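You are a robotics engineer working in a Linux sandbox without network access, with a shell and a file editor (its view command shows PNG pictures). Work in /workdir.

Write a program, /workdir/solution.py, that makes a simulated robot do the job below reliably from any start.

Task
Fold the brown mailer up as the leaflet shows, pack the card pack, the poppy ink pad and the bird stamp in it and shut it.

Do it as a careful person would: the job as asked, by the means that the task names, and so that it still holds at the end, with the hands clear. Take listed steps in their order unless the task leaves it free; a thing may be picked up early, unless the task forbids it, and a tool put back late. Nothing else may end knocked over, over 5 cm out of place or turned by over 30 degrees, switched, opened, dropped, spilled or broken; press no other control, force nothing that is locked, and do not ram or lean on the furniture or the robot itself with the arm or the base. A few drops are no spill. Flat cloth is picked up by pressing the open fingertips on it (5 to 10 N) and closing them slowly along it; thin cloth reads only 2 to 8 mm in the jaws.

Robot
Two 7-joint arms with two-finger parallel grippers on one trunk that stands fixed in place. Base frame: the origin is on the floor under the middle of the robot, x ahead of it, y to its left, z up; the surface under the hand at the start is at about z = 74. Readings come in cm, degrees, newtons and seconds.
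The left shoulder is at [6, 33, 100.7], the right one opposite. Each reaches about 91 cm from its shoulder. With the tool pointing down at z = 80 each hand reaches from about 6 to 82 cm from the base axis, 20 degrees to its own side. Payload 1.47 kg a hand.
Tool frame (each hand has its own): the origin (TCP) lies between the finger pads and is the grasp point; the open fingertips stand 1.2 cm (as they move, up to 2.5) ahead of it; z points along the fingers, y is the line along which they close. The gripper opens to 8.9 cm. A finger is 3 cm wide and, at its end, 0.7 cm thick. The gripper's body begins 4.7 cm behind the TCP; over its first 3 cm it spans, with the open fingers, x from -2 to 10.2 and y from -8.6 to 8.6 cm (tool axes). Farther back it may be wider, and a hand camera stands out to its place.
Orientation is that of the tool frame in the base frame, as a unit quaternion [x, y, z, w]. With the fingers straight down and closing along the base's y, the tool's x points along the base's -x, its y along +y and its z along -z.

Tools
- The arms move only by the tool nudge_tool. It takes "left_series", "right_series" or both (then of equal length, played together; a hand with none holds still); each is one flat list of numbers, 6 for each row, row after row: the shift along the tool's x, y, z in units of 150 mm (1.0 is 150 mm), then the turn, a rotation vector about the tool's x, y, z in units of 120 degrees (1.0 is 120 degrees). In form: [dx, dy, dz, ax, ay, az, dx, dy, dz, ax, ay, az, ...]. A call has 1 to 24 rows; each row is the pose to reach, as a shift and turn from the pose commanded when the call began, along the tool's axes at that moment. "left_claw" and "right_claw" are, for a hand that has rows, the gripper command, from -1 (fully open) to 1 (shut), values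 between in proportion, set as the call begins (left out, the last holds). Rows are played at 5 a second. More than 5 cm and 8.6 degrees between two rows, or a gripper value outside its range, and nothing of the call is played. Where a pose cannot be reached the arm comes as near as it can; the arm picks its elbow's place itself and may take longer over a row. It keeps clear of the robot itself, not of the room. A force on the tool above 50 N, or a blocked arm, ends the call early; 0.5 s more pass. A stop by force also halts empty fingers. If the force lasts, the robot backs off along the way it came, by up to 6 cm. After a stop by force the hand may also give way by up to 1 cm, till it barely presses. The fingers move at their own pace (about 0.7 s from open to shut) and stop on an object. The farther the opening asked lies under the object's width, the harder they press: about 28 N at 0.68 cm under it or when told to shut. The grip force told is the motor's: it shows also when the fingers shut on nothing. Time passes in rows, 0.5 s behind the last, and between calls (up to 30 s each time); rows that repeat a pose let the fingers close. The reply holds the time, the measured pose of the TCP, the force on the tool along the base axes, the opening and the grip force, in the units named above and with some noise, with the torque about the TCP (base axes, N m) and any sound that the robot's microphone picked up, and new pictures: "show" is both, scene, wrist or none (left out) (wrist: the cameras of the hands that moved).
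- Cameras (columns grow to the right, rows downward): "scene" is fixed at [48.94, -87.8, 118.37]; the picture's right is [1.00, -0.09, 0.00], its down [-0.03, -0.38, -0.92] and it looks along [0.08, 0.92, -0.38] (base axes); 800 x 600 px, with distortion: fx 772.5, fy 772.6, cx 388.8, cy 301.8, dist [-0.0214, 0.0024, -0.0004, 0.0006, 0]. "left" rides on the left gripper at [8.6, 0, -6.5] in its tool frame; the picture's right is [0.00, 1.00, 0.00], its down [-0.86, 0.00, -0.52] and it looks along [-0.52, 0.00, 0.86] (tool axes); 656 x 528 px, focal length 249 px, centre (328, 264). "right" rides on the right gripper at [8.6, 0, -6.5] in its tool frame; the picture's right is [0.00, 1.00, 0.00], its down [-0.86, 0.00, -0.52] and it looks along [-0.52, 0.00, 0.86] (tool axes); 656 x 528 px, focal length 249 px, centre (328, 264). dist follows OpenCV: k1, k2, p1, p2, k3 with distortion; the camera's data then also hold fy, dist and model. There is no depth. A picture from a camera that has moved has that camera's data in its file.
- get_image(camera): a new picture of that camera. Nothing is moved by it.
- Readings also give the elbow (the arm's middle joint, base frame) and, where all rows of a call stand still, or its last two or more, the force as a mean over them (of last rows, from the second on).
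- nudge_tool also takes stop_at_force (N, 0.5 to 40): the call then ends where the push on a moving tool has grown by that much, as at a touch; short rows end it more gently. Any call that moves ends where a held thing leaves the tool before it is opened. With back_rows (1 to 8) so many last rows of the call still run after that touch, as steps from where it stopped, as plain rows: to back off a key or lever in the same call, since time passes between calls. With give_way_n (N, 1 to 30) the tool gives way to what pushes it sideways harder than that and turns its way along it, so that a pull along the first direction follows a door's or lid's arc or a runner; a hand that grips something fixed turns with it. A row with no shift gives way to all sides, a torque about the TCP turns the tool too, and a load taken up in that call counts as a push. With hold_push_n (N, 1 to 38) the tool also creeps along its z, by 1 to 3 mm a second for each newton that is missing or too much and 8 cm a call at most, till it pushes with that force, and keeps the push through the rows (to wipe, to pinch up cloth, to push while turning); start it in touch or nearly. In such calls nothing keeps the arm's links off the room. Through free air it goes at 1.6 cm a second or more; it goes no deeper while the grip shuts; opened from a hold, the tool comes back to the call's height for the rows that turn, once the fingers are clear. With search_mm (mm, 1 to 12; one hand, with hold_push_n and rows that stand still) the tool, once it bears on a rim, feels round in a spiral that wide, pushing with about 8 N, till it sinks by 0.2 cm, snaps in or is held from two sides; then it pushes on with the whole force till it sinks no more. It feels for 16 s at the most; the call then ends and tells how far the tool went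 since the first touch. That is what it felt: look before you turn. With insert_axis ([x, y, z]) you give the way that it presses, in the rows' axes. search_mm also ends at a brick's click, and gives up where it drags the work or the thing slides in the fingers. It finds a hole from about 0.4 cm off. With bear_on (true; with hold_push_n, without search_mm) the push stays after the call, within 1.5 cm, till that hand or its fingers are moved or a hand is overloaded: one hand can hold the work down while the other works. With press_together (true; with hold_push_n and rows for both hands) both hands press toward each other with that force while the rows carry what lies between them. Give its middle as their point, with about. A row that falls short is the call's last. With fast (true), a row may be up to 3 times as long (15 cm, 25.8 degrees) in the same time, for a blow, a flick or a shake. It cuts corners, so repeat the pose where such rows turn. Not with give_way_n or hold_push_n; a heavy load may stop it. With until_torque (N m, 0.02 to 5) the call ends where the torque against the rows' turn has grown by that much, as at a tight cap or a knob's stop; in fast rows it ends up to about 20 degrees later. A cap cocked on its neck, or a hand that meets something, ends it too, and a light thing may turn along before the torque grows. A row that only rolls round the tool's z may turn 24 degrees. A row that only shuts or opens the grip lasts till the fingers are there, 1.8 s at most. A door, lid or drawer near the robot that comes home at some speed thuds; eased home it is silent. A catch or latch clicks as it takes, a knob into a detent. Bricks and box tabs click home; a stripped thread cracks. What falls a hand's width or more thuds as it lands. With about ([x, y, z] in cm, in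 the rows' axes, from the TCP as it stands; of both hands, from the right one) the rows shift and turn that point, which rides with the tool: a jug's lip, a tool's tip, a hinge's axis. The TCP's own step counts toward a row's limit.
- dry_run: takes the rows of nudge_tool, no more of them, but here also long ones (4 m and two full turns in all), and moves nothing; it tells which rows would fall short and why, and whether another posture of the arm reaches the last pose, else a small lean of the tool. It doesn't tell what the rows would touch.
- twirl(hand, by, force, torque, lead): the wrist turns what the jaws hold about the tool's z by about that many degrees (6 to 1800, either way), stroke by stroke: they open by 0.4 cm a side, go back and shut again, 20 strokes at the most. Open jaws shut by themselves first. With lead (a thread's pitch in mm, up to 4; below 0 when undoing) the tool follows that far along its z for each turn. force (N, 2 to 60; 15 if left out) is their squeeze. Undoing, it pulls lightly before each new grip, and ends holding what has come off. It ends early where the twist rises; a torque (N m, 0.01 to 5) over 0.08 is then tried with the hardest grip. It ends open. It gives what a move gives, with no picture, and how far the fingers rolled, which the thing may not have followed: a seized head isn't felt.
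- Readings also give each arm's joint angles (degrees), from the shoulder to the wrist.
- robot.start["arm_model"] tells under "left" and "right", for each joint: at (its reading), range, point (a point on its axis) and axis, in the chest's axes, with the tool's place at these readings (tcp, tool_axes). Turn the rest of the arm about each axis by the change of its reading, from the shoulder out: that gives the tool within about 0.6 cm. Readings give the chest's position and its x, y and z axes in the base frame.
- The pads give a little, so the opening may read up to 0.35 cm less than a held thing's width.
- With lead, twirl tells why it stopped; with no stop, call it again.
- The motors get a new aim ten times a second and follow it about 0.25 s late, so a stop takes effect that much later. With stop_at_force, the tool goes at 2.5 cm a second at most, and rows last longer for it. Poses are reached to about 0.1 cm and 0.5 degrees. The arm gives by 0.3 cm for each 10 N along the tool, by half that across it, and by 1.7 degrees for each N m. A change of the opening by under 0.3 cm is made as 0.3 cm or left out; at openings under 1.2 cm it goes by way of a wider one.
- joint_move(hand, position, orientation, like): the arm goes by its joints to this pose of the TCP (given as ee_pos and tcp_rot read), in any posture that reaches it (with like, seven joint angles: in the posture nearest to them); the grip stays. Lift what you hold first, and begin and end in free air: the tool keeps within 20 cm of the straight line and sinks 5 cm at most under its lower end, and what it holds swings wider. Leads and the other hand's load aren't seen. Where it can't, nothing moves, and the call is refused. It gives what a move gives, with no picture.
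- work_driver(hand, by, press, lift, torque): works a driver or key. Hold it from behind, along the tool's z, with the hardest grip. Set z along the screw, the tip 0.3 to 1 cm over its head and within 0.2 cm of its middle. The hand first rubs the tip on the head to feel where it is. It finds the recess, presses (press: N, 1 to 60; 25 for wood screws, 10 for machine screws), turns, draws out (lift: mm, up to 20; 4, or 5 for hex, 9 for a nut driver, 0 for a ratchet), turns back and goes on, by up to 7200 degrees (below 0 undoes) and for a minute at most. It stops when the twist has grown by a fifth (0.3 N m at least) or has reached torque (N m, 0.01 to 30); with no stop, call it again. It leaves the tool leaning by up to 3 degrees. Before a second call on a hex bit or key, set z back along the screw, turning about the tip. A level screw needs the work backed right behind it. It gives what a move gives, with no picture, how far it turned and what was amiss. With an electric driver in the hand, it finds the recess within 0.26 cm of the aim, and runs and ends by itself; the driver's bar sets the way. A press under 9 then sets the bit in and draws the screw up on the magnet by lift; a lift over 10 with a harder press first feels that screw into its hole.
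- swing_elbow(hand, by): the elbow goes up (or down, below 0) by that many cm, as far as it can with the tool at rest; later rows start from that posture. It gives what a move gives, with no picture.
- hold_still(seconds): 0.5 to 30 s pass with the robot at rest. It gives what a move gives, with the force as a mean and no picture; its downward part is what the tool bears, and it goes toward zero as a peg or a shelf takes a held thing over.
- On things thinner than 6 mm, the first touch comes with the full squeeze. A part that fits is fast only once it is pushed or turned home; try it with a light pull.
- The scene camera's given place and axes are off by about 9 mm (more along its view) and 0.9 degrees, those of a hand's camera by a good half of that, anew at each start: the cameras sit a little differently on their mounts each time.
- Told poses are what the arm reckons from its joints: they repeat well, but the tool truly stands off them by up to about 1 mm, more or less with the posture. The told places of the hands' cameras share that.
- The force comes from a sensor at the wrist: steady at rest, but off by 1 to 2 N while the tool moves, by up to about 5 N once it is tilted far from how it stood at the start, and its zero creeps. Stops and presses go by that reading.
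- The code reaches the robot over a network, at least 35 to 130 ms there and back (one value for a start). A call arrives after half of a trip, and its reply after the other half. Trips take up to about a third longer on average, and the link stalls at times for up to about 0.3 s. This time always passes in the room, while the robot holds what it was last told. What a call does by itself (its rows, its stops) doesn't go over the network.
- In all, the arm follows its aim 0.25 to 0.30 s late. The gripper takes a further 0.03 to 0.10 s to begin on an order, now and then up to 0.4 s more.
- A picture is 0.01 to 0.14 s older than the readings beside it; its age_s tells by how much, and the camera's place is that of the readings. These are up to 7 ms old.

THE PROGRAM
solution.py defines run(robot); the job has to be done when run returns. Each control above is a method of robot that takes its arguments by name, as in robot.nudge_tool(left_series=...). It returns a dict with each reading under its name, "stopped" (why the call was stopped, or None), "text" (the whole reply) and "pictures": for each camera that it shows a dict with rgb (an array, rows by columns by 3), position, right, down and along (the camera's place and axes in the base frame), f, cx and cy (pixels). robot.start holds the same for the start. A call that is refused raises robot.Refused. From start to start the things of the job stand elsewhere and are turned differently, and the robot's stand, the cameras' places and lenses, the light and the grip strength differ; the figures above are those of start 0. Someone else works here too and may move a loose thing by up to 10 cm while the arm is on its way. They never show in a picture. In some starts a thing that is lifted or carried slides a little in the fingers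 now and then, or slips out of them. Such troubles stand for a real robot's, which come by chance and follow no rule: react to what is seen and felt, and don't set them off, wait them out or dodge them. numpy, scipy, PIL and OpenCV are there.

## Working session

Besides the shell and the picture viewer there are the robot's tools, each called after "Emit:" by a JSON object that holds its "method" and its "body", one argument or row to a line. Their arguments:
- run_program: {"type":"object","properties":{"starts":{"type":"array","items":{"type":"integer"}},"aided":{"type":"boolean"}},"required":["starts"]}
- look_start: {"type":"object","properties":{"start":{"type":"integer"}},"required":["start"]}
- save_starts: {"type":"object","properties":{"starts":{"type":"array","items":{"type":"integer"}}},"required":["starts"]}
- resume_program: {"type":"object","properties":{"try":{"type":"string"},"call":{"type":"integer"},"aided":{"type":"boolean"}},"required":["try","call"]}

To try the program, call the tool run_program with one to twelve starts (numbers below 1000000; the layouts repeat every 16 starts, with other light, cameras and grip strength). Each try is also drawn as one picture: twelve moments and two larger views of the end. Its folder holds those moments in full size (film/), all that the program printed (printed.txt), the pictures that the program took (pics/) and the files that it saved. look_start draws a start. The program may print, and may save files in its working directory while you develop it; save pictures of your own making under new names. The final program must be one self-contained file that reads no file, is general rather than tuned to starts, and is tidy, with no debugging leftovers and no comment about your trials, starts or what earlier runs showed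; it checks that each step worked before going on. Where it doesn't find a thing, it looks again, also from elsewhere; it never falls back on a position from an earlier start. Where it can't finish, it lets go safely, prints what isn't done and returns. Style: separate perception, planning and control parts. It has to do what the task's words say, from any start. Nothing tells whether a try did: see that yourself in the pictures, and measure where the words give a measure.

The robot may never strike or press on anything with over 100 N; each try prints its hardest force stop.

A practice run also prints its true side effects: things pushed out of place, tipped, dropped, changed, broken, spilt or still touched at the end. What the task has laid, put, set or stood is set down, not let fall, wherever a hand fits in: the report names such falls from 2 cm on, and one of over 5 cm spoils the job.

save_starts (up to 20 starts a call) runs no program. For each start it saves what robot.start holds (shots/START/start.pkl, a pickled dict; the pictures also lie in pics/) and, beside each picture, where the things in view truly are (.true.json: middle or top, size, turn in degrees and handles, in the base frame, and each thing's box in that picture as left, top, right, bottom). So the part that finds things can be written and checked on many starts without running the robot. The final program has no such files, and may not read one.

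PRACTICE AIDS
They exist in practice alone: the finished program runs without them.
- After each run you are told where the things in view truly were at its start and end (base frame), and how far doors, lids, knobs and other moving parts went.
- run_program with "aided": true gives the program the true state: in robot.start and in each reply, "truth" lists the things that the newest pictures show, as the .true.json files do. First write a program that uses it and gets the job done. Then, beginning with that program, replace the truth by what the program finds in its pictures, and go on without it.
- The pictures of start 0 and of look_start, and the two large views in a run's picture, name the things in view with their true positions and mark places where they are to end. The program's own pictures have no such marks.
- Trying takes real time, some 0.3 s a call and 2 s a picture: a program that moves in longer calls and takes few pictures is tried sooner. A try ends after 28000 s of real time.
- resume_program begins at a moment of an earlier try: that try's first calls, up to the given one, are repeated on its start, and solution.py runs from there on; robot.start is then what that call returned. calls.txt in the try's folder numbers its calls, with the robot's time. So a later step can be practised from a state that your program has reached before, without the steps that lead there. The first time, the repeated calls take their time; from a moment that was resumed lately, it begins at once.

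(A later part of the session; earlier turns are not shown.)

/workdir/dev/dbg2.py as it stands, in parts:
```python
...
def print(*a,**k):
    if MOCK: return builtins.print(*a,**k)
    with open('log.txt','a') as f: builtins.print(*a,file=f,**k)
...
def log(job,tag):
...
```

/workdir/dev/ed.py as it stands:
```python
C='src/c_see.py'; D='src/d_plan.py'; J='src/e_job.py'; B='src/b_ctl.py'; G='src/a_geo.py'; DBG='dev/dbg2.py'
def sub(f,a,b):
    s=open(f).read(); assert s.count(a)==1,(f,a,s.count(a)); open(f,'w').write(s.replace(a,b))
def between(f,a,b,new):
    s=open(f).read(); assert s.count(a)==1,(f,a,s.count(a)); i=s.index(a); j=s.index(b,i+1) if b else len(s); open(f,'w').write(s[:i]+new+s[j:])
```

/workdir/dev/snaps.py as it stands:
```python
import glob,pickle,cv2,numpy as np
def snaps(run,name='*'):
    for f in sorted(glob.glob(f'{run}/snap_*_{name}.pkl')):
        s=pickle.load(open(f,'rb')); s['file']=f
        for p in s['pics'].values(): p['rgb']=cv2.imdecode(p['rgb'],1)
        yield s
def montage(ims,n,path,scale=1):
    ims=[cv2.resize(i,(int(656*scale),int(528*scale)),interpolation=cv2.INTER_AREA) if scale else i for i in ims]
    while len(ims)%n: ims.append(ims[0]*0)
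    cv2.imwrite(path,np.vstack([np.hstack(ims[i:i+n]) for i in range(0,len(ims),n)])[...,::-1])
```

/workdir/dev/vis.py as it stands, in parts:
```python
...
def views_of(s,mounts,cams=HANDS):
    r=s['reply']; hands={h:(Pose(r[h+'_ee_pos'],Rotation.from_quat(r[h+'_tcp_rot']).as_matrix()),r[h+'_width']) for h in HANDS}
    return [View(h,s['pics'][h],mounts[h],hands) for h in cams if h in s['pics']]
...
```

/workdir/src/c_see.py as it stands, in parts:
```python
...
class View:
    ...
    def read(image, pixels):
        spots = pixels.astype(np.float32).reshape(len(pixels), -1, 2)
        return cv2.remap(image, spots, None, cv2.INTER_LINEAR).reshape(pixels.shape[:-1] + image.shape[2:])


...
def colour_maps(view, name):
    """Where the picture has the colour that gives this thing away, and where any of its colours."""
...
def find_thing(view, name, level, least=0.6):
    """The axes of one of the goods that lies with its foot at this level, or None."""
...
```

Emit:
{"method": "run_program", "body": {
  "starts": [0,7,13,3,5,10],
  "aided": true
}}

```text
start 0: the program ran to its end; ended at 663 s after 386 calls; force stops 0; side effects: order box on the floor; picture: runs/051_start0/film.png
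truly, at the start (base frame, cm): brown mailer middle [54.5, 7.8, 74.1], turned -60.0 degrees; card pack middle [64.2, -32.7, 75.2], turned -140.0 degrees; brown mailer inside top [54.9, 8.0, 74.3], turned -60.0 degrees; poppy ink pad middle [58.8, -25.5, 75.2], turned -147.0 degrees; bird stamp middle [53.8, -18.6, 75.3], turned -137.0 degrees; brown mailer front wall middle [46.1, 2.9, 74.1], turned to 0.0 degrees (shut 90.0, open 0.0); brown mailer left front ear middle [40.0, 13.5, 74.1], turned to -0.0 degrees (shut 90.0, open 0.0); brown mailer left outer wall middle [47.7, 19.4, 74.1], turned to 0.0 degrees (shut 90.0, open 0.0); brown mailer left wall top middle [45.6, 22.9, 74.1], turned to 0.0 degrees (shut 90.0, open 0.0); brown mailer right front ear middle [52.4, -7.7, 74.1], turned to -0.0 degrees (shut 90.0, open 0.0); brown mailer back wall middle [63.0, 12.8, 74.1], turned to -0.0 degrees (shut 90.0, open 0.0); brown mailer left inner wall middle [43.7, 26.3, 74.1], turned to 0.0 degrees (shut 90.0, open 0.0); brown mailer left back ear middle [56.6, 23.3, 74.1], turned to 0.0 degrees (shut 90.0, open 0.0); brown mailer right outer wall middle [61.3, -3.8, 74.1], turned to 0.0 degrees (shut 90.0, open 0.0); brown mailer right wall top middle [63.4, -7.3, 74.1], turned to 0.0 degrees (shut 90.0, open 0.0); brown mailer right back ear middle [69.1, 2.1, 74.1], turned to 0.0 degrees (shut 90.0, open 0.0)
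truly, at the end (base frame, cm): brown mailer middle [21.1, 16.9, 6.3], turned -58.0 degrees; card pack middle [28.0, 18.6, 1.1], turned -149.0 degrees; poppy ink pad middle [21.9, 23.6, 1.1], turned -59.0 degrees; bird stamp middle [32.2, 32.8, 3.5], turned 32.0 degrees; order tray middle [59.0, -25.9, 74.6], turned -143.0 degrees
truly, parts that move: brown mailer front wall turns from 90 (shut) to 0 (open) degrees: 0 at the start, -4.9 to 136.6 on the way, 90.2 at the end; brown mailer left front ear turns from 90 (shut) to 0 (open) degrees: -0 at the start, -2.8 to 146.4 on the way, 89.6 at the end; brown mailer left outer wall turns from 90 (shut) to 0 (open) degrees: 0 at the start, -0.1 to 90.3 on the way, 89.6 at the end; brown mailer left wall top turns from 90 (shut) to 0 (open) degrees: 0 at the start, 0 to 98.6 on the way, 90 at the end; brown mailer right front ear turns from 90 (shut) to 0 (open) degrees: -0 at the start, -2.8 to 147.5 on the way, 89.6 at the end; brown mailer back wall turns from 90 (shut) to 0 (open) degrees: -0 at the start, -1.3 to 90.2 on the way, 90.1 at the end; brown mailer left inner wall turns from 90 (shut) to 0 (open) degrees: 0 at the start, 0 to 104.9 on the way, 89.4 at the end; brown mailer left back ear turns from 90 (shut) to 0 (open) degrees: 0 at the start, -1.8 to 136.9 on the way, 89.5 at the end

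start 7: the program ran to its end; ended at 568 s after 327 calls; force stops 0; side effects: none; picture: runs/051_start7/film.png
truly, at the start (base frame, cm): brown mailer middle [56.9, 24.1, 74.1], turned -62.0 degrees; card pack middle [55.0, -13.2, 75.2], turned 25.0 degrees; brown mailer inside top [57.3, 24.3, 74.3], turned -62.0 degrees; poppy ink pad middle [58.3, -21.5, 75.2], turned 18.0 degrees; bird stamp middle [61.5, -29.4, 75.3], turned 28.0 degrees; order tray middle [58.2, -21.1, 74.6], turned 22.0 degrees; brown mailer front wall middle [48.3, 19.6, 74.1], turned to 0.0 degrees (shut 90.0, open 0.0); brown mailer left front ear middle [42.7, 30.5, 74.1], turned to -0.0 degrees (shut 90.0, open 0.0); brown mailer right front ear middle [54.0, 8.8, 74.1], turned to -0.0 degrees (shut 90.0, open 0.0); brown mailer left outer wall middle [50.7, 36.1, 74.1], turned to 0.0 degrees (shut 90.0, open 0.0); brown mailer right outer wall middle [63.2, 12.2, 74.1], turned to 0.0 degrees (shut 90.0, open 0.0); brown mailer left wall top middle [48.8, 39.6, 74.1], turned to 0.0 degrees (shut 90.0, open 0.0); brown mailer right inner wall middle [66.8, 5.2, 74.1], turned to 0.0 degrees (shut 90.0, open 0.0); brown mailer right wall top middle [65.0, 8.6, 74.1], turned to 0.0 degrees (shut 90.0, open 0.0); brown mailer back wall middle [65.6, 28.7, 74.1], turned to -0.0 degrees (shut 90.0, open 0.0); brown mailer left inner wall middle [47.0, 43.1, 74.1], turned to 0.0 degrees (shut 90.0, open 0.0)
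truly, at the end (base frame, cm): order tray middle [58.2, -21.1, 74.6], turned 22.0 degrees; brown mailer left wall top middle [49.4, 24.6, 81.4], turned to 91.0 degrees (shut 90.0, open 0.0); brown mailer right wall top middle [49.6, 5.6, 81.5], turned to 85.7 degrees (shut 90.0, open 0.0); brown mailer left outer wall middle [49.4, 24.9, 77.8], turned to 89.6 degrees (shut 90.0, open 0.0); brown mailer right outer wall middle [49.6, 5.2, 77.8], turned to 89.6 degrees (shut 90.0, open 0.0); brown mailer left inner wall middle [49.4, 24.2, 77.8], turned to 88.5 degrees (shut 90.0, open 0.0); brown mailer left lid wing middle [49.6, 23.7, 78.5], turned to 92.8 degrees (shut 90.0, open 0.0); brown mailer right lid wing middle [49.7, 6.4, 78.5], turned to 89.2 degrees (shut 90.0, open 0.0); brown mailer right inner wall middle [49.6, 6.0, 77.9], turned to 93.7 degrees (shut 90.0, open 0.0); brown mailer back wall middle [55.6, 15.2, 77.8], turned to 91.1 degrees (shut 90.0, open 0.0); brown mailer lid middle [49.5, 15.1, 81.2], turned to 91.2 degrees (shut 90.0, open 0.0); brown mailer tuck flap middle [43.6, 15.0, 77.7], turned to 88.5 degrees (shut 90.0, open 0.0); brown mailer front wall middle [43.3, 15.0, 77.8], turned to 89.2 degrees (shut 90.0, open 0.0); plywood shirt bin middle [78.0, 75.5, 76.5], turned -90.0 degrees
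truly, parts that move: brown mailer front wall turns from 90 (shut) to 0 (open) degrees: 0 at the start, -5 to 136.3 on the way, 89.2 at the end; brown mailer left front ear turns from 90 (shut) to 0 (open) degrees: -0 at the start, -2.4 to 147.4 on the way, 89.6 at the end; brown mailer right front ear turns from 90 (shut) to 0 (open) degrees: -0 at the start, -2.4 to 150.1 on the way, 89.5 at the end; brown mailer left outer wall turns from 90 (shut) to 0 (open) degrees: 0 at the start, -0.1 to 90.3 on the way, 89.6 at the end; brown mailer right outer wall turns from 90 (shut) to 0 (open) degrees: 0 at the start, 0 to 90.3 on the way, 89.6 at the end; brown mailer left wall top turns from 90 (shut) to 0 (open) degrees: 0 at the start, 0 to 99.4 on the way, 91 at the end; brown mailer right inner wall turns from 90 (shut) to 0 (open) degrees: 0 at the start, 0 to 105.7 on the way, 93.7 at the end; brown mailer right wall top turns from 90 (shut) to 0 (open) degrees: 0 at the start, 0 to 99.5 on the way, 85.7 at the end

start 13: the program ran to its end; ended at 388 s after 286 calls; force stops 0; side effects: none; picture: runs/051_start13/film.png
truly, at the start (base frame, cm): brown mailer middle [56.3, 26.2, 74.1], turned -107.0 degrees; card pack middle [78.4, -11.2, 75.2], turned -94.0 degrees; brown mailer inside top [56.7, 26.1, 74.3], turned -107.0 degrees; poppy ink pad middle [69.5, -10.1, 75.2], turned -101.0 degrees; bird stamp middle [61.0, -9.1, 75.3], turned -91.0 degrees; brown mailer left outer wall middle [60.3, 39.2, 74.1], turned to 0.0 degrees (shut 90.0, open 0.0); brown mailer back wall middle [65.7, 23.4, 74.1], turned to -0.0 degrees (shut 90.0, open 0.0); brown mailer left back ear middle [69.2, 35.2, 74.1], turned to 0.0 degrees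 (shut 90.0, open 0.0); brown mailer front wall middle [47.0, 29.1, 74.1], turned to 0.0 degrees (shut 90.0, open 0.0); brown mailer left wall top middle [61.4, 43.0, 74.1], turned to 0.0 degrees (shut 90.0, open 0.0); brown mailer left front ear middle [50.7, 40.8, 74.1], turned to -0.0 degrees (shut 90.0, open 0.0); brown mailer left inner wall middle [62.6, 46.7, 74.1], turned to 0.0 degrees (shut 90.0, open 0.0); brown mailer right outer wall middle [52.4, 13.3, 74.1], turned to 0.0 degrees (shut 90.0, open 0.0); brown mailer right back ear middle [62.0, 11.7, 74.1], turned to 0.0 degrees (shut 90.0, open 0.0); brown mailer lid middle [74.9, 20.6, 74.1], turned to -0.0 degrees (shut 90.0, open 0.0); brown mailer left lid wing middle [78.3, 31.5, 74.1], turned to 0.0 degrees (shut 90.0, open 0.0)
truly, at the end (base frame, cm): brown mailer middle [49.9, 15.0, 74.1], turned -90.0 degrees; card pack middle [78.4, -11.2, 75.2], turned -94.0 degrees; brown mailer inside top [50.3, 15.0, 74.3], turned -90.0 degrees; poppy ink pad middle [69.5, -10.1, 75.2], turned -101.0 degrees; bird stamp middle [61.0, -9.1, 75.3], turned -91.0 degrees; brown mailer right lid wing middle [56.6, 3.6, 87.5], turned to 8.5 degrees (shut 90.0, open 0.0); brown mailer left lid wing middle [57.0, 26.4, 87.4], turned to -1.2 degrees (shut 90.0, open 0.0); brown mailer left wall top middle [49.9, 24.5, 81.4], turned to 90.5 degrees (shut 90.0, open 0.0); brown mailer right wall top middle [50.0, 5.5, 81.5], turned to 84.2 degrees (shut 90.0, open 0.0); brown mailer tuck flap middle [57.5, 15.0, 96.7], turned to -0.0 degrees (shut 90.0, open 0.0); brown mailer left outer wall middle [49.9, 24.8, 77.8], turned to 89.6 degrees (shut 90.0, open 0.0); brown mailer right outer wall middle [50.0,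 5.1, 77.8], turned to 89.6 degrees (shut 90.0, open 0.0); brown mailer left front ear middle [46.3, 24.5, 77.9], turned to 89.5 degrees (shut 90.0, open 0.0); brown mailer right front ear middle [46.3, 5.5, 77.9], turned to 89.5 degrees (shut 90.0, open 0.0); brown mailer left inner wall middle [49.9, 24.1, 77.8], turned to 88.9 degrees (shut 90.0, open 0.0); brown mailer right inner wall middle [50.0, 5.8, 77.9], turned to 95.2 degrees (shut 90.0, open 0.0)
truly, parts that move: brown mailer left outer wall turns from 90 (shut) to 0 (open) degrees: 0 at the start, -0.1 to 90.3 on the way, 89.6 at the end; brown mailer back wall turns from 90 (shut) to 0 (open) degrees: -0 at the start, -1.1 to 87.5 on the way, 86 at the end; brown mailer left back ear turns from 90 (shut) to 0 (open) degrees: 0 at the start, -1.7 to 135.7 on the way, 89.5 at the end; brown mailer front wall turns from 90 (shut) to 0 (open) degrees: 0 at the start, -4.5 to 136.6 on the way, 85.6 at the end; brown mailer left wall top turns from 90 (shut) to 0 (open) degrees: 0 at the start, 0 to 97.6 on the way, 90.5 at the end; brown mailer left front ear turns from 90 (shut) to 0 (open) degrees: -0 at the start, -2.7 to 145.8 on the way, 89.5 at the end; brown mailer left inner wall turns from 90 (shut) to 0 (open) degrees: 0 at the start, 0 to 105.6 on the way, 88.9 at the end; brown mailer right outer wall turns from 90 (shut) to 0 (open) degrees: 0 at the start, 0 to 90.3 on the way, 89.6 at the end

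start 3: the program ran to its end; ended at 411 s after 245 calls; force stops 0; side effects: none; picture: runs/051_start3/film.png
truly, at the start (base frame, cm): brown mailer middle [54.8, 18.1, 74.1], turned -100.0 degrees; card pack middle [56.7, -18.4, 75.2], turned 86.0 degrees; brown mailer inside top [55.2, 18.1, 74.3], turned -100.0 degrees; poppy ink pad middle [65.6, -19.5, 75.2], turned 79.0 degrees; bird stamp middle [74.1, -20.5, 75.3], turned 89.0 degrees; brown mailer front wall middle [45.1, 19.8, 74.1], turned to 0.0 degrees (shut 90.0, open 0.0); brown mailer right front ear middle [43.2, 7.7, 74.1], turned to -0.0 degrees (shut 90.0, open 0.0); brown mailer right outer wall middle [52.5, 4.8, 74.1], turned to 0.0 degrees (shut 90.0, open 0.0); brown mailer right inner wall middle [51.1, -3.0, 74.1], turned to 0.0 degrees (shut 90.0, open 0.0); brown mailer right wall top middle [51.8, 0.9, 74.1], turned to 0.0 degrees (shut 90.0, open 0.0); brown mailer left front ear middle [47.3, 31.9, 74.1], turned to -0.0 degrees (shut 90.0, open 0.0); brown mailer back wall middle [64.4, 16.5, 74.1], turned to -0.0 degrees (shut 90.0, open 0.0); brown mailer left outer wall middle [57.1, 31.4, 74.1], turned to 0.0 degrees (shut 90.0, open 0.0); brown mailer right back ear middle [62.2, 4.4, 74.1], turned to 0.0 degrees (shut 90.0, open 0.0); order tray middle [65.1, -19.5, 74.6], turned 83.0 degrees; brown mailer left wall top middle [57.7, 35.4, 74.1], turned to 0.0 degrees (shut 90.0, open 0.0)
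truly, at the end (base frame, cm): brown mailer middle [50.2, 27.5, 74.2], turned -82.0 degrees; card pack middle [56.7, -18.4, 75.2], turned 86.0 degrees; brown mailer inside top [50.6, 27.5, 74.3], turned -82.0 degrees; poppy ink pad middle [65.6, -19.5, 75.2], turned 79.0 degrees; bird stamp middle [74.1, -20.5, 75.3], turned 89.0 degrees; brown mailer left lid wing middle [59.6, 40.4, 86.5], turned to 0.0 degrees (shut 90.0, open 0.0); brown mailer right lid wing middle [62.5, 17.8, 86.6], turned to 8.9 degrees (shut 90.0, open 0.0); brown mailer right front ear middle [47.9, 17.3, 78.0], turned to 84.7 degrees (shut 90.0, open 0.0); brown mailer left back ear middle [53.7, 38.2, 78.4], turned to 77.0 degrees (shut 90.0, open 0.0); brown mailer left inner wall middle [47.1, 48.7, 74.6], turned to 0.1 degrees (shut 90.0, open 0.0); brown mailer left front ear middle [45.0, 36.6, 78.0], turned to 83.1 degrees (shut 90.0, open 0.0); brown mailer right inner wall middle [53.3, 6.3, 74.2], turned to 0.4 degrees (shut 90.0, open 0.0); brown mailer left wall top middle [47.7, 44.8, 74.2], turned to 5.3 degrees (shut 90.0, open 0.0); brown mailer tuck flap middle [64.6, 29.6, 95.1], turned to -0.0 degrees (shut 90.0, open 0.0); brown mailer right back ear middle [56.6, 18.2, 78.4], turned to 76.8 degrees (shut 90.0, open 0.0); brown mailer right wall top middle [52.8, 10.2, 74.2], turned to 0.5 degrees (shut 90.0, open 0.0)
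truly, parts that move: brown mailer front wall turns from 90 (shut) to 0 (open) degrees: 0 at the start, -4.9 to 139.5 on the way, 83.1 at the end; brown mailer right front ear turns from 90 (shut) to 0 (open) degrees: -0 at the start, -6.7 to 147.4 on the way, 84.7 at the end; brown mailer right outer wall turns from 90 (shut) to 0 (open) degrees: 0 at the start, -0.1 to 0.3 on the way, 0.1 at the end; brown mailer right inner wall turns from 90 (shut) to 0 (open) degrees: 0 at the start, 0 to 0.5 on the way, 0.4 at the end; brown mailer right wall top turns from 90 (shut) to 0 (open) degrees: 0 at the start, 0 to 0.6 on the way, 0.5 at the end; brown mailer left front ear turns from 90 (shut) to 0 (open) degrees: -0 at the start, -6.7 to 147.6 on the way, 83.1 at the end; brown mailer back wall turns from 90 (shut) to 0 (open) degrees: -0 at the start, -1.3 to 76.7 on the way, 67.9 at the end; brown mailer left outer wall turns from 90 (shut) to 0 (open) degrees: 0 at the start, -0.1 to 2.1 on the way, -0 at the end

start 5: the program ran to its end; ended at 549 s after 328 calls; force stops 0; side effects: none; picture: runs/051_start5/film.png
truly, at the start (base frame, cm): brown mailer middle [53.1, 24.2, 74.1], turned -118.0 degrees; card pack middle [55.2, -7.7, 75.2], turned 17.0 degrees; brown mailer inside top [53.5, 24.0, 74.3], turned -118.0 degrees; poppy ink pad middle [57.4, -16.4, 75.2], turned 10.0 degrees; bird stamp middle [59.5, -24.7, 75.3], turned 20.0 degrees; brown mailer front wall middle [44.5, 28.7, 74.1], turned to 0.0 degrees (shut 90.0, open 0.0); brown mailer right front ear middle [38.8, 17.8, 74.1], turned to -0.0 degrees (shut 90.0, open 0.0); brown mailer left front ear middle [50.3, 39.5, 74.1], turned to -0.0 degrees (shut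 90.0, open 0.0); brown mailer right outer wall middle [46.8, 12.2, 74.1], turned to 0.0 degrees (shut 90.0, open 0.0); brown mailer left outer wall middle [59.4, 36.1, 74.1], turned to 0.0 degrees (shut 90.0, open 0.0); brown mailer back wall middle [61.8, 19.6, 74.1], turned to -0.0 degrees (shut 90.0, open 0.0); order tray middle [57.3, -15.9, 74.6], turned 14.0 degrees; brown mailer right wall top middle [44.9, 8.7, 74.1], turned to 0.0 degrees (shut 90.0, open 0.0); brown mailer left wall top middle [61.3, 39.6, 74.1], turned to 0.0 degrees (shut 90.0, open 0.0); brown mailer right back ear middle [55.9, 8.8, 74.1], turned to 0.0 degrees (shut 90.0, open 0.0); brown mailer left back ear middle [67.4, 30.5, 74.1], turned to 0.0 degrees (shut 90.0, open 0.0)
truly, at the end (base frame, cm): order tray middle [57.3, -15.9, 74.6], turned 14.0 degrees; brown mailer left wall top middle [49.2, 24.6, 81.4], turned to 90.4 degrees (shut 90.0, open 0.0); brown mailer right wall top middle [49.4, 5.5, 81.5], turned to 85.7 degrees (shut 90.0, open 0.0); brown mailer left outer wall middle [49.2, 24.9, 77.8], turned to 89.6 degrees (shut 90.0, open 0.0); brown mailer right outer wall middle [49.4, 5.2, 77.8], turned to 89.6 degrees (shut 90.0, open 0.0); brown mailer left inner wall middle [49.3, 24.2, 77.8], turned to 89.1 degrees (shut 90.0, open 0.0); brown mailer right inner wall middle [49.4, 5.9, 77.9], turned to 93.7 degrees (shut 90.0, open 0.0); brown mailer left lid wing middle [49.4, 23.5, 78.5], turned to 94.4 degrees (shut 90.0, open 0.0); brown mailer right lid wing middle [49.6, 6.6, 78.5], turned to 94.7 degrees (shut 90.0, open 0.0); brown mailer back wall middle [55.4, 15.1, 77.8], turned to 91.1 degrees (shut 90.0, open 0.0); brown mailer lid middle [49.4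, 15.0, 81.2], turned to 91.2 degrees (shut 90.0, open 0.0); brown mailer tuck flap middle [43.5, 15.0, 77.7], turned to 88.5 degrees (shut 90.0, open 0.0); brown mailer front wall middle [43.1, 15.0, 77.8], turned to 89.2 degrees (shut 90.0, open 0.0)
truly, parts that move: brown mailer front wall turns from 90 (shut) to 0 (open) degrees: 0 at the start, -4.6 to 136.6 on the way, 89.2 at the end; brown mailer right front ear turns from 90 (shut) to 0 (open) degrees: -0 at the start, -2.7 to 150.7 on the way, 89.6 at the end; brown mailer left front ear turns from 90 (shut) to 0 (open) degrees: -0 at the start, -2.7 to 145.2 on the way, 89.6 at the end; brown mailer right outer wall turns from 90 (shut) to 0 (open) degrees: 0 at the start, 0 to 90.4 on the way, 89.6 at the end; brown mailer left outer wall turns from 90 (shut) to 0 (open) degrees: 0 at the start, -0.1 to 90.3 on the way, 89.6 at the end; brown mailer back wall turns from 90 (shut) to 0 (open) degrees: -0 at the start, -1.2 to 91.1 on the way, 91.1 at the end; brown mailer right wall top turns from 90 (shut) to 0 (open) degrees: 0 at the start, 0 to 96.7 on the way, 85.7 at the end; brown mailer left wall top turns from 90 (shut) to 0 (open) degrees: 0 at the start, 0 to 98.4 on the way, 90.4 at the end

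start 10: the program ran to its end; ended at 388 s after 253 calls; force stops 0; side effects: none; picture: runs/051_start10/film.png
truly, at the start (base frame, cm): brown mailer middle [52.3, 16.2, 74.1], turned -114.0 degrees; card pack middle [60.0, -41.3, 75.2], turned -165.0 degrees; brown mailer inside top [52.7, 16.0, 74.3], turned -114.0 degrees; poppy ink pad middle [58.1, -32.5, 75.2], turned -172.0 degrees; bird stamp middle [56.3, -24.2, 75.3], turned -162.0 degrees; brown mailer right outer wall middle [46.7, 3.9, 74.1], turned to 0.0 degrees (shut 90.0, open 0.0); brown mailer front wall middle [43.4, 20.2, 74.1], turned to 0.0 degrees (shut 90.0, open 0.0); brown mailer right front ear middle [38.4, 9.0, 74.1], turned to -0.0 degrees (shut 90.0, open 0.0); brown mailer right wall top middle [45.1, 0.3, 74.1], turned to 0.0 degrees (shut 90.0, open 0.0); brown mailer back wall middle [61.2, 12.2, 74.1], turned to -0.0 degrees (shut 90.0, open 0.0); brown mailer right back ear middle [56.1, 1.1, 74.1], turned to 0.0 degrees (shut 90.0, open 0.0); brown mailer right inner wall middle [43.5, -3.3, 74.1], turned to 0.0 degrees (shut 90.0, open 0.0); brown mailer left outer wall middle [57.9, 28.5, 74.1], turned to 0.0 degrees (shut 90.0, open 0.0); brown mailer left front ear middle [48.5, 31.4, 74.1], turned to -0.0 degrees (shut 90.0, open 0.0); brown mailer left back ear middle [66.2, 23.4, 74.1], turned to 0.0 degrees (shut 90.0, open 0.0); brown mailer lid middle [70.0, 8.2, 74.1], turned to -0.0 degrees (shut 90.0, open 0.0)
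truly, at the end (base frame, cm): brown mailer middle [49.8, 27.1, 74.1], turned -80.0 degrees; brown mailer inside top [50.2, 27.2, 74.3], turned -80.0 degrees; brown mailer left lid wing middle [58.9, 40.3, 86.4], turned to 0.0 degrees (shut 90.0, open 0.0); brown mailer right lid wing middle [62.5, 17.8, 86.6], turned to 8.8 degrees (shut 90.0, open 0.0); brown mailer left back ear middle [53.0, 37.9, 78.4], turned to 77.3 degrees (shut 90.0, open 0.0); brown mailer right front ear middle [47.7, 16.8, 78.0], turned to 84.6 degrees (shut 90.0, open 0.0); brown mailer left inner wall middle [46.1, 48.2, 74.5], turned to 0.1 degrees (shut 90.0, open 0.0); brown mailer tuck flap middle [64.3, 29.7, 95.0], turned to -0.0 degrees (shut 90.0, open 0.0); brown mailer right inner wall middle [53.6, 6.0, 74.3], turned to 0.6 degrees (shut 90.0, open 0.0); brown mailer left front ear middle [44.3, 36.2, 78.0], turned to 80.9 degrees (shut 90.0, open 0.0); brown mailer left wall top middle [46.7, 44.3, 74.2], turned to 4.9 degrees (shut 90.0, open 0.0); brown mailer right wall top middle [52.9, 9.9, 74.2], turned to 0.6 degrees (shut 90.0, open 0.0); brown mailer right back ear middle [56.5, 18.0, 78.4], turned to 76.5 degrees (shut 90.0, open 0.0); brown mailer left outer wall middle [47.4, 40.4, 74.2], turned to 0.0 degrees (shut 90.0, open 0.0); brown mailer right outer wall middle [52.2, 13.8, 74.2], turned to 0.1 degrees (shut 90.0, open 0.0); brown mailer lid middle [60.9, 29.1, 86.4], turned to 0.3 degrees (shut 90.0, open 0.0)
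truly, parts that move: brown mailer right outer wall turns from 90 (shut) to 0 (open) degrees: 0 at the start, -0.2 to 0.1 on the way, 0.1 at the end; brown mailer front wall turns from 90 (shut) to 0 (open) degrees: 0 at the start, -4.4 to 139.3 on the way, 82.9 at the end; brown mailer right front ear turns from 90 (shut) to 0 (open) degrees: -0 at the start, -6.7 to 149 on the way, 84.6 at the end; brown mailer right wall top turns from 90 (shut) to 0 (open) degrees: 0 at the start, 0 to 0.7 on the way, 0.6 at the end; brown mailer back wall turns from 90 (shut) to 0 (open) degrees: -0 at the start, -1 to 76.7 on the way, 67.4 at the end; brown mailer right back ear turns from 90 (shut) to 0 (open) degrees: 0 at the start, -2.1 to 135.7 on the way, 76.5 at the end; brown mailer right inner wall turns from 90 (shut) to 0 (open) degrees: 0 at the start, 0 to 0.6 on the way, 0.6 at the end; brown mailer left outer wall turns from 90 (shut) to 0 (open) degrees: 0 at the start, -0.1 to 2.1 on the way, 0 at the end
```

```bash
cd /workdir; cat > sm.sh <<'E'
#!/bin/bash
# summary of a run: ./sm.sh 051
for d in /workdir/runs/$1_start*; do echo "== ${d##*/}"; grep -A8 Traceback $d/printed.txt | tail -5; grep -E 'TROUBLE|GAVE|DONE|LOST' $d/log.txt | cut -c1-${2:-170} | head -${3:-6}; done
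E
chmod +x sm.sh; ./sm.sh 051
```

```text
== 051_start0
TROUBLE the tuck flap does not go in [94 -8 -70 141 -27 29 135] [-7 25 45 127 30 18 7] ['shut_lid', 'tuck_lid_in', 'require']
TROUBLE the tuck flap does not go in [38 -15 -10 153 -20 28 132] [21 13 22 134 59 20 -9] ['shut_lid', 'tuck_lid_in', 'require']
14:look53 LOST #377 t648 |l[-8.1 30.8 19.9] F[0 -0 0] w8.88 | 
14:look54 LOST #377 t648 |l[-8.1 30.8 19.9] F[0 -0 0] w8.88 | 
TROUBLE the mailer is lost from view [65 -57 -82 127 -16 73 -91] [21 -11 -5 140 53 52 -109] ['look_around', 'require']
GAVE UP the mailer is lost from view
== 051_start10
TROUBLE the front wall does not stay up [74 -58 -99 111 -15 78 -105] [-31 14 65 132 59 30 -109] ['fold_front_wall', 'require']
TROUBLE right hand out of reach, approached as far as the arm can: row 7 (row 7: the arm is stretched; short by 0.6 cm and 2.0 degrees) [95 -73 -95 132 -80 75 -125] [6 88
TROUBLE right hand out of reach, approached as far as the arm can: row 7 (row 7: the arm is stretched; short by 0.9 cm and 2.0 degrees) [95 -73 -95 132 -80 75 -125] [7 87
TROUBLE right hand out of reach, approached as far as the arm can: row 7 (row 7: the arm is stretched; short by 0.9 cm and 3.0 degrees) [95 -73 -95 132 -80 75 -125] [7 87
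GAVE UP right hand out of reach, approached as far as the arm can: row 7 (row 7: the arm is stretched; short by 0.9 cm and 3.0 degrees)
== 051_start13
8:find25 LOST #200 t302 | 
8:find26 LOST #203 t305 | 
8:find27 LOST #206 t307 | 
8:find28 LOST #209 t311 | 
TROUBLE the card pack was not found [81 -80 -87 118 -36 75 -78] [-13 -29 -2 154 11 31 -23] ['pack', 'search']
8:find35 LOST #234 t334 | 
== 051_start3
TROUBLE the front wall does not stay up [75 -58 -100 109 -15 80 -105] [-32 16 67 132 56 28 -106] ['fold_front_wall', 'require']
TROUBLE right hand out of reach, approached as far as the arm can: row 10 (row 10: the arm is stretched; short by 4.3 cm and 0.0 degrees) [95 -66 -98 132 -77 69 -130] [14
TROUBLE right hand out of reach, approached as far as the arm can: row 9 (row 9: the arm is stretched; short by 3.0 cm and 0.0 degrees) [95 -68 -97 132 -78 71 -128] [9 89
TROUBLE right hand out of reach, approached as far as the arm can: row 9 (row 9: the arm is stretched; short by 3.2 cm and 0.0 degrees) [96 -68 -97 131 -78 71 -128] [12 8
GAVE UP right hand out of reach, approached as far as the arm can: row 9 (row 9: the arm is stretched; short by 3.2 cm and 0.0 degrees)
== 051_start5
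14:DONE #328 t549 |r[23.1 10.1 14.0] F[1 -1 -1] | 
== 051_start7
14:DONE #327 t568 | 
```

```bash
cd /workdir; grep '^14\|TROUBLE' runs/051_start0/log.txt | cut -c1-210 | head -32; echo; grep '^14' runs/051_start7/log.txt | cut -c1-150
```

```text
14:look41 e(0.0,-0.1,-1) a0.99 rt-9 #312 t544 | c=(49.8,14.7,-91,0)
14:steer #319 t562 |l[0.0 9.2 14.4] F[0 0 1] w6.99 |r[10.5 9.4 6.5] F[0 -0 -0] | tk=83 c=(38.4,15.1,-92,21) pack=(39.4,15.0,77.0,-3,21) pad=(41.7,15.1,77.8,-2,21) stamp=(43.3,15.0,79.0,-2,21) <row 4 (left hand)
14:steer #320 t564 |l[0.0 9.5 12.9] F[-2 2 8] w7.13 |r[10.4 9.4 6.5] F[-0 -0 0] | tk=103 c=(38.4,15.1,-92,19) pack=(39.4,15.1,76.9,-2,19) pad=(41.6,15.1,77.7,-1,19) stamp=(43.2,15.0,79.0,-2,19)
14:steer #321 t566 |l[0.1 10.6 11.9] F[-1 5 15] w7.37 |r[10.4 10.2 6.5] F[0 -0 -0] | tk=120 c=(37.6,15.0,-92,20) pack=(38.5,15.0,76.9,-3,20) pad=(40.8,15.0,77.8,-2,20) stamp=(42.4,14.9,79.0,-2,20)
TROUBLE the tuck flap does not go in [94 -8 -70 141 -27 29 135] [-7 25 45 127 30 18 7] ['shut_lid', 'tuck_lid_in', 'require']
14:ABORT #324 t566 |l[0.1 10.6 11.9] F[-1 5 15] w7.37 |r[10.4 10.2 6.5] F[0 -0 -0] | 
14:free #330 t582 | lid=1 tk=70 c=(43.6,15.2,-93,0) pack=(44.9,14.7,75.1,-3,0) pad=(46.1,14.8,76.7,-2,0) stamp=(47.0,14.7,78.4,-3,0)
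14:look46 e(-0.1,-0.0,-0) a0.72 B-3 rt-9 lid+109 tk-7 #342 t592 | 
14:look47 e(-0.1,0.0,0) a1.00 rt-9 #342 t592 | 
14:look48 e(0.0,-0.1,0) a0.99 rt-10 #346 t601 | 
14:steer #353 t619 |l[0.2 7.4 14.4] F[-1 -0 1] w6.91 |r[10.6 7.6 6.5] F[0 -0 -0] | lid=-2 c=(33.9,15.7,-92,17) pack=(35.3,15.3,76.5,-3,17) pad=(36.9,15.4,77.6,-2,17) stamp=(38.5,15.2,79.0,-2,17) <row 4 (left ha
14:steer #354 t621 |l[0.2 7.7 13.2] F[-0 2 11] w7.13 |r[10.6 7.6 6.5] F[0 -0 -0] | c=(33.9,15.7,-92,14) pack=(35.2,15.3,76.2,-3,14) pad=(36.8,15.4,77.5,-2,14) stamp=(38.2,15.2,78.9,-2,14)
14:steer #355 t622 |l[0.3 8.3 12.5] F[-3 4 20] w7.37 |r[10.6 7.6 6.5] F[0 -0 0] | c=(33.8,15.7,-92,12) pack=(35.1,15.3,76.1,-3,12) pad=(36.7,15.4,77.4,-2,12) stamp=(38.0,15.2,78.8,-2,12)
TROUBLE the tuck flap does not go in [38 -15 -10 153 -20 28 132] [21 13 22 134 59 20 -9] ['shut_lid', 'tuck_lid_in', 'require']
14:ABORT #358 t622 |l[0.3 8.3 12.5] F[-3 4 20] w7.37 |r[10.6 7.6 6.5] F[0 -0 0] | tk=118
14:free #365 t639 |l[-6.7 28.9 26.0] F[1 -0 0] w8.88 | tk=47 c=(21.1,16.9,-58,86) pack=(28.0,18.6,1.1,-149,180) pad=(21.9,23.6,1.1,-59,180) stamp=(32.2,32.8,3.5,32,90) <heard: thud, thud>
14:look53 LOST #377 t648 |l[-8.1 30.8 19.9] F[0 -0 0] w8.88 | 
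14:look54 LOST #377 t648 |l[-8.1 30.8 19.9] F[0 -0 0] w8.88 | 
TROUBLE the mailer is lost from view [65 -57 -82 127 -16 73 -91] [21 -11 -5 140 53 52 -109] ['look_around', 'require']
14:ABORT #380 t648 |l[-8.1 30.8 19.9] F[0 -0 0] w8.88 | 
14:free #386 t663 |l[-6.8 28.8 26.0] F[1 0 0] w8.88 | 

14:look39 e(0.1,0.1,1) a0.94 lt-12 #301 t502 |l[-22.1 0.2 15.9] F[0 0 -2] | stamp=(50.2,15.2,78.4,-180,0)
14:steer #307 t519 |l[0.2 -1.9 14.3] F[-0 2 2] w7.05 |r[10.6 -2.0 6.5] F[0 1 0] | lid=35 tk=80 c=(49.7,15.2,-89,0) pack=(50.1,15.2,75.1,-180,0) pad=(5
14:steer #308 t520 |l[0.1 -2.0 12.5] F[-1 0 3] w7.05 |r[10.6 -2.0 6.5] F[0 1 0] | lid=40 tk=98
14:steer #309 t522 |l[0.1 -2.0 10.9] F[1 0 2] w7.05 |r[10.5 -2.1 6.5] F[1 1 0] | lid=46 tk=108 pad=(50.2,15.0,76.7,-180,0) stamp=(50.2,15.1,78.4,-180,
14:steer #310 t523 |l[0.1 -1.8 10.1] F[1 -1 3] w7.08 |r[10.5 -2.2 6.5] F[1 1 0] | lid=49 tk=114 c=(49.9,15.1,-89,0) pack=(50.3,15.1,75.1,-180,0)
14:steer #311 t524 |l[0.1 -1.6 9.8] F[1 -2 4] w7.11 |r[10.5 -2.3 6.5] F[0 1 0] | pack=(50.4,15.1,75.1,180,0)
14:steer #312 t525 |l[0.1 -1.5 9.5] F[-1 -2 6] w7.17 |r[10.5 -2.3 6.5] F[1 1 0] | lid=54 stamp=(50.4,15.2,78.4,-180,0)
14:steer #313 t526 |l[0.1 -1.8 9.3] F[1 1 5] w7.17 |r[10.5 -2.2 6.5] F[0 1 0] | lid=58 tk=110 stamp=(50.2,15.2,78.4,-180,0)
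14:steer #315 t528 |l[0.1 -2.0 9.2] F[0 2 4] w7.08 |r[10.5 -1.9 6.5] F[0 1 0] | lid=63 tk=106 c=(49.7,15.1,-89,0) pack=(50.1,15.1,75.1,180,0) <row 1 (
14:steer #316 t529 |l[0.1 -2.3 8.9] F[-1 0 4] w7.05 |r[10.5 -1.8 6.5] F[0 1 0] | lid=71 tk=104 pad=(50.0,15.1,76.7,-180,0) stamp=(50.0,15.2,78.4,-180,
14:steer #317 t530 |l[0.1 -2.5 8.7] F[1 1 3] w7.05 |r[10.5 -1.8 6.5] F[0 1 0] | lid=76 tk=101
14:steer #318 t530 |l[0.1 -2.5 8.5] F[-0 1 4] w7.05 |r[10.5 -1.7 6.5] F[0 1 0] | lid=82 tk=97 c=(49.5,15.1,-89,0)
14:pressed #319 t532 |l[0.1 -2.1 7.7] F[-1 4 7] w7.17 |r[10.5 -1.7 6.5] F[0 1 0] | B=91 lid=91 tk=88
14:look40 e(0.1,0.2,-0) a0.97 lt-13 lid-3 #327 t568 | 
14:DONE #327 t568 | 
```

```bash
cd /workdir && cut -c1-200 runs/051_start3/log.txt | sed -n 3,30p; echo; cut -c1-200 runs/051_start10/log.txt | sed -n 3,10p;  echo; cut -c1-200 runs/051_start5/log.txt | sed -n 3,10p
```

```text
1:look7 e(0.0,0.0,0) a0.86  #39 t50 |l[-1.0 -0.6 0.3] F[-4 -6 28] w8.92 |r[10.9 19.6 4.2] F[1 0 -3] | B=18 lid=6 rw=22 c=(46.7,26.3,-90,0)
1:look8 e(-0.0,-0.2,-0) a0.93  #44 t59 |l[-9.9 -1.6 8.5] F[0 0 0] w8.88 |r[9.8 18.7 8.1] F[-0 1 -0] | B=41 lid=1 rw=10 c=(46.3,26.7,-90,0)
1:look9 e(-0.1,-0.1,-0) a0.93  #50 t66 |l[-16.0 -1.8 1.4] F[3 -7 33] w6.24 |r[10.1 18.9 8.2] F[-0 1 -1] | c=(46.1,26.9,-90,0)
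1:look10 e(-0.1,-0.1,0) a0.99  #57 t87 |l[-16.0 -1.8 1.4] F[2 -5 32] w6.2 | B=77 lt=2
2:held #64 t116 |l[-15.4 1.6 1.4] F[-1 9 25] w6.16 |r[-4.4 -7.7 3.0] F[16 -22 10] | F=53 lo=2 lt=15 c=(49.6,28.4,-81,16) <row 1 (left hand): held thing left tool; commanded p>
2:look11 e(-0.0,0.0,1) a1.00  #72 t130 | F=28 B=75 lo=0 lt=5 c=(49.5,27.8,-82,0) <row 4 (left hand): held thing left tool; commanded p>
TROUBLE the front wall does not stay up [75 -58 -100 109 -15 80 -105] [-32 16 67 132 56 28 -106] ['fold_front_wall', 'require']
2:ABORT #75 t130 | 
2:free #81 t139 | 
2:look16 e(-0.0,0.1,0) a0.99  #93 t149 | 
2:look17 e(-0.0,0.1,0) a0.99  #93 t149 | 
2:held #100 t180 |l[-16.2 2.1 1.4] F[3 -3 29] w6.12 |r[-4.8 -3.2 3.1] F[0 -4 4] | F=140 rfe=-7 lfe=-7 c=(49.7,27.9,-81,0)
2:look18 e(-0.0,-0.0,-0) a1.00  #108 t193 | F=83 rfe=-1 lfe=-1 <row 3 (left hand): held thing left tool; commanded p>
3:look19 e(-0.1,-0.0,-0) a1.00  #111 t194 | 
3:look20 e(0.1,-0.0,-0) a0.98  #118 t204 |l[-4.5 -6.2 3.7] F[-0 -0 6] w0.28 | F=90 B=73
3:look21 e(-0.0,-0.1,-0) a1.00  #128 t226 |l[-4.5 -6.2 3.7] F[1 1 5] w0.28 | rfe=85 rbe=77
4:look22 e(-0.0,-0.1,-0) a1.00  #133 t232 | F=83
4:look23 e(-0.2,-0.5,-0) a0.92 F+4 B-3 #140 t241 |r[4.4 -6.2 3.7] F[-1 -0 3] w0.28 | F=90 B=70
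4:look24 e(-0.2,-0.4,-1) a0.97 F+3 B-4 lfe+3 #150 t262 |r[4.3 -6.2 3.7] F[-1 1 3] w0.28 | lfe=83 lbe=77
TROUBLE right hand out of reach, approached as far as the arm can: row 10 (row 10: the arm is stretched; short by 4.3 cm and 0.0 degrees) [95 -66 -98 132 -77 69 -130] [14 89 45 21 31 74 -92] ['fold_ri
5:ABORT #161 t279 |l[-10.3 0.1 0.3] F[-1 -2 7] w5.0 |r[14.0 14.7 11.6] F[-1 1 -1] | F=83 <right hand out of reach, approached as far as arm can: row 10 (row 10: >
5:free #169 t293 |  <row 1 (left hand): held thing left tool; commanded p>
5:look29 e(-0.1,0.0,-0) a0.99  #181 t302 | 
5:look30 e(-0.1,-0.0,-0) a1.00 rt-3 #181 t302 | 
5:look31 e(-0.1,-0.0,-0) a0.99  #185 t314 | 
TROUBLE right hand out of reach, approached as far as the arm can: row 9 (row 9: the arm is stretched; short by 3.0 cm and 0.0 degrees) [95 -68 -97 132 -78 71 -128] [9 89 51 24 24 75 -92] ['fold_right
5:ABORT #199 t336 |l[-10.2 -0.2 0.3] F[-1 -1 6] w5.0 | B=68 c=(49.9,27.7,-82,0) <right hand out of reach, approached as far as arm can: row 9 (row 9: th>
5:free #207 t353 | c=(50.0,27.6,-81,0) <row 3 (left hand): held thing left tool; commanded p>

1:look7 e(-0.0,-0.1,-0) a0.98  #38 t44 |l[-12.0 -0.2 9.7] F[-1 0 -1] |r[12.2 -0.3 9.6] F[1 1 -1] | c=(47.0,25.6,-90,0)
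1:look8 e(0.1,-0.0,-0) a0.79  #47 t58 |l[-1.0 -0.7 0.3] F[-3 -6 27] w8.96 |r[10.9 19.6 4.2] F[3 2 -3] | B=18 lid=6 rw=22 c=(46.6,25.6,-89,0)
1:look9 e(0.1,-0.0,-1) a0.93  #52 t67 |l[-9.7 -1.5 8.6] F[-0 0 -1] w8.88 |r[10.1 18.7 8.2] F[1 2 -1] | B=42 lid=1 rw=10 c=(46.1,26.0,-89,0)
1:look10 e(-0.0,-0.0,1) a0.93  #58 t72 |l[-15.9 -1.9 1.4] F[2 -5 33] w6.24 |r[9.9 19.0 8.2] F[2 3 -1] | c=(46.0,26.1,-90,0)
1:look11 e(-0.0,-0.0,0) a0.99  #65 t93 |l[-15.9 -1.9 1.4] F[2 -6 32] w6.28 |r[23.0 -0.8 14.0] F[1 1 -1] | B=77 lt=2
2:held #72 t120 |l[-15.2 1.8 1.4] F[-2 9 24] w6.28 |r[-4.3 -7.7 3.0] F[17 -21 10] | F=52 lo=2 lt=15 c=(49.6,27.6,-80,16) <row 1 (left hand): held thing left tool; commanded p>
2:look12 e(-0.0,-0.0,0) a0.99  #80 t133 | F=28 B=75 lo=0 lt=5 c=(49.7,26.9,-81,0) <row 4 (left hand): held thing left tool; commanded p>
TROUBLE the front wall does not stay up [74 -58 -99 111 -15 78 -105] [-31 14 65 132 59 30 -109] ['fold_front_wall', 'require']

1:look7 e(-0.1,-0.1,-0) a0.99  #38 t41 |l[-11.9 0.8 9.7] F[0 -0 -0] |r[12.3 0.0 9.6] F[1 -1 -1] | c=(46.4,25.7,-88,0)
1:look8 e(-0.1,-0.1,-0) a0.93  #47 t54 |l[-1.0 -0.8 0.3] F[-3 -3 25] w8.97 |r[11.0 19.5 4.2] F[3 -2 -3] | B=18 rw=22 lid=6 c=(46.1,25.9,-87,0)
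1:look9 e(-0.2,-0.2,-0) a0.98  #52 t64 |l[-9.9 -1.3 8.5] F[1 0 0] w8.89 |r[9.9 19.0 8.1] F[2 -1 -1] | B=41 rw=10 lid=1 c=(45.4,26.4,-87,0)
1:look10 e(-0.1,-0.1,-0) a0.97  #58 t69 |l[-16.1 -1.8 1.4] F[3 -5 33] w6.23 |r[10.2 19.1 8.2] F[2 -2 -1] | c=(45.2,26.6,-87,0)
1:look11 e(-0.1,-0.1,-0) a0.99  #65 t90 |l[-16.1 -1.8 1.4] F[3 -5 33] w6.23 |r[22.8 -1.1 14.0] F[1 -1 -1] | B=77 lt=2
2:held #72 t116 |l[-16.2 2.1 1.4] F[3 -3 30] w6.23 |r[-4.9 -3.8 2.9] F[2 -4 3] | F=137 rfe=-3 lfe=-3 lt=0 c=(45.6,26.6,-86,0) <row 1 (left hand): held thing left tool; commanded p>
2:look12 e(-0.1,0.0,-0) a1.00  #80 t128 |r[22.9 -1.8 14.0] F[1 -1 -1] | F=81 rfe=-1 lfe=-1 <row 3 (left hand): held thing left tool; commanded p>
3:look13 e(-0.1,0.1,-0) a1.00  #83 t129 |r[22.9 -1.8 14.0] F[1 -1 -1] | 
```

```bash
cd /workdir && cat > /tmp/t.py <<'E'
exec(open('/workdir/dev/vis.py').read())
_fb=fit_block
def fit_block(*a):
    r=_fb(*a); print('   ',round(r[0],2),r[1].origin.round(1),round(r[1].yaw)); return r
ims=[]
for s in list(snaps('runs/051_start13','find'))[:3]:
    name=s['name']; v=views_of(s,s['mounts'],['right'])[0]; tell,col=colour_maps(v,name); print(s['file']); find_thing(v,name,74.4)
    ims.append(s['pics']['right']['rgb']); ims.append((np.dstack([col,tell,v.clear*.3])*255).astype(np.uint8))
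montage(ims[:4],2,'v/m.png',.8)
E
python3 /tmp/t.py
```

```text
runs/051_start13/snap_25_find.pkl
    0.54 [ 78.8 -10.9  74.4] 86
    0.55 [ 78.8 -11.   74.4] 85
runs/051_start13/snap_26_find.pkl
    0.5 [ 78.8 -11.1  74.4] 86
runs/051_start13/snap_27_find.pkl
```

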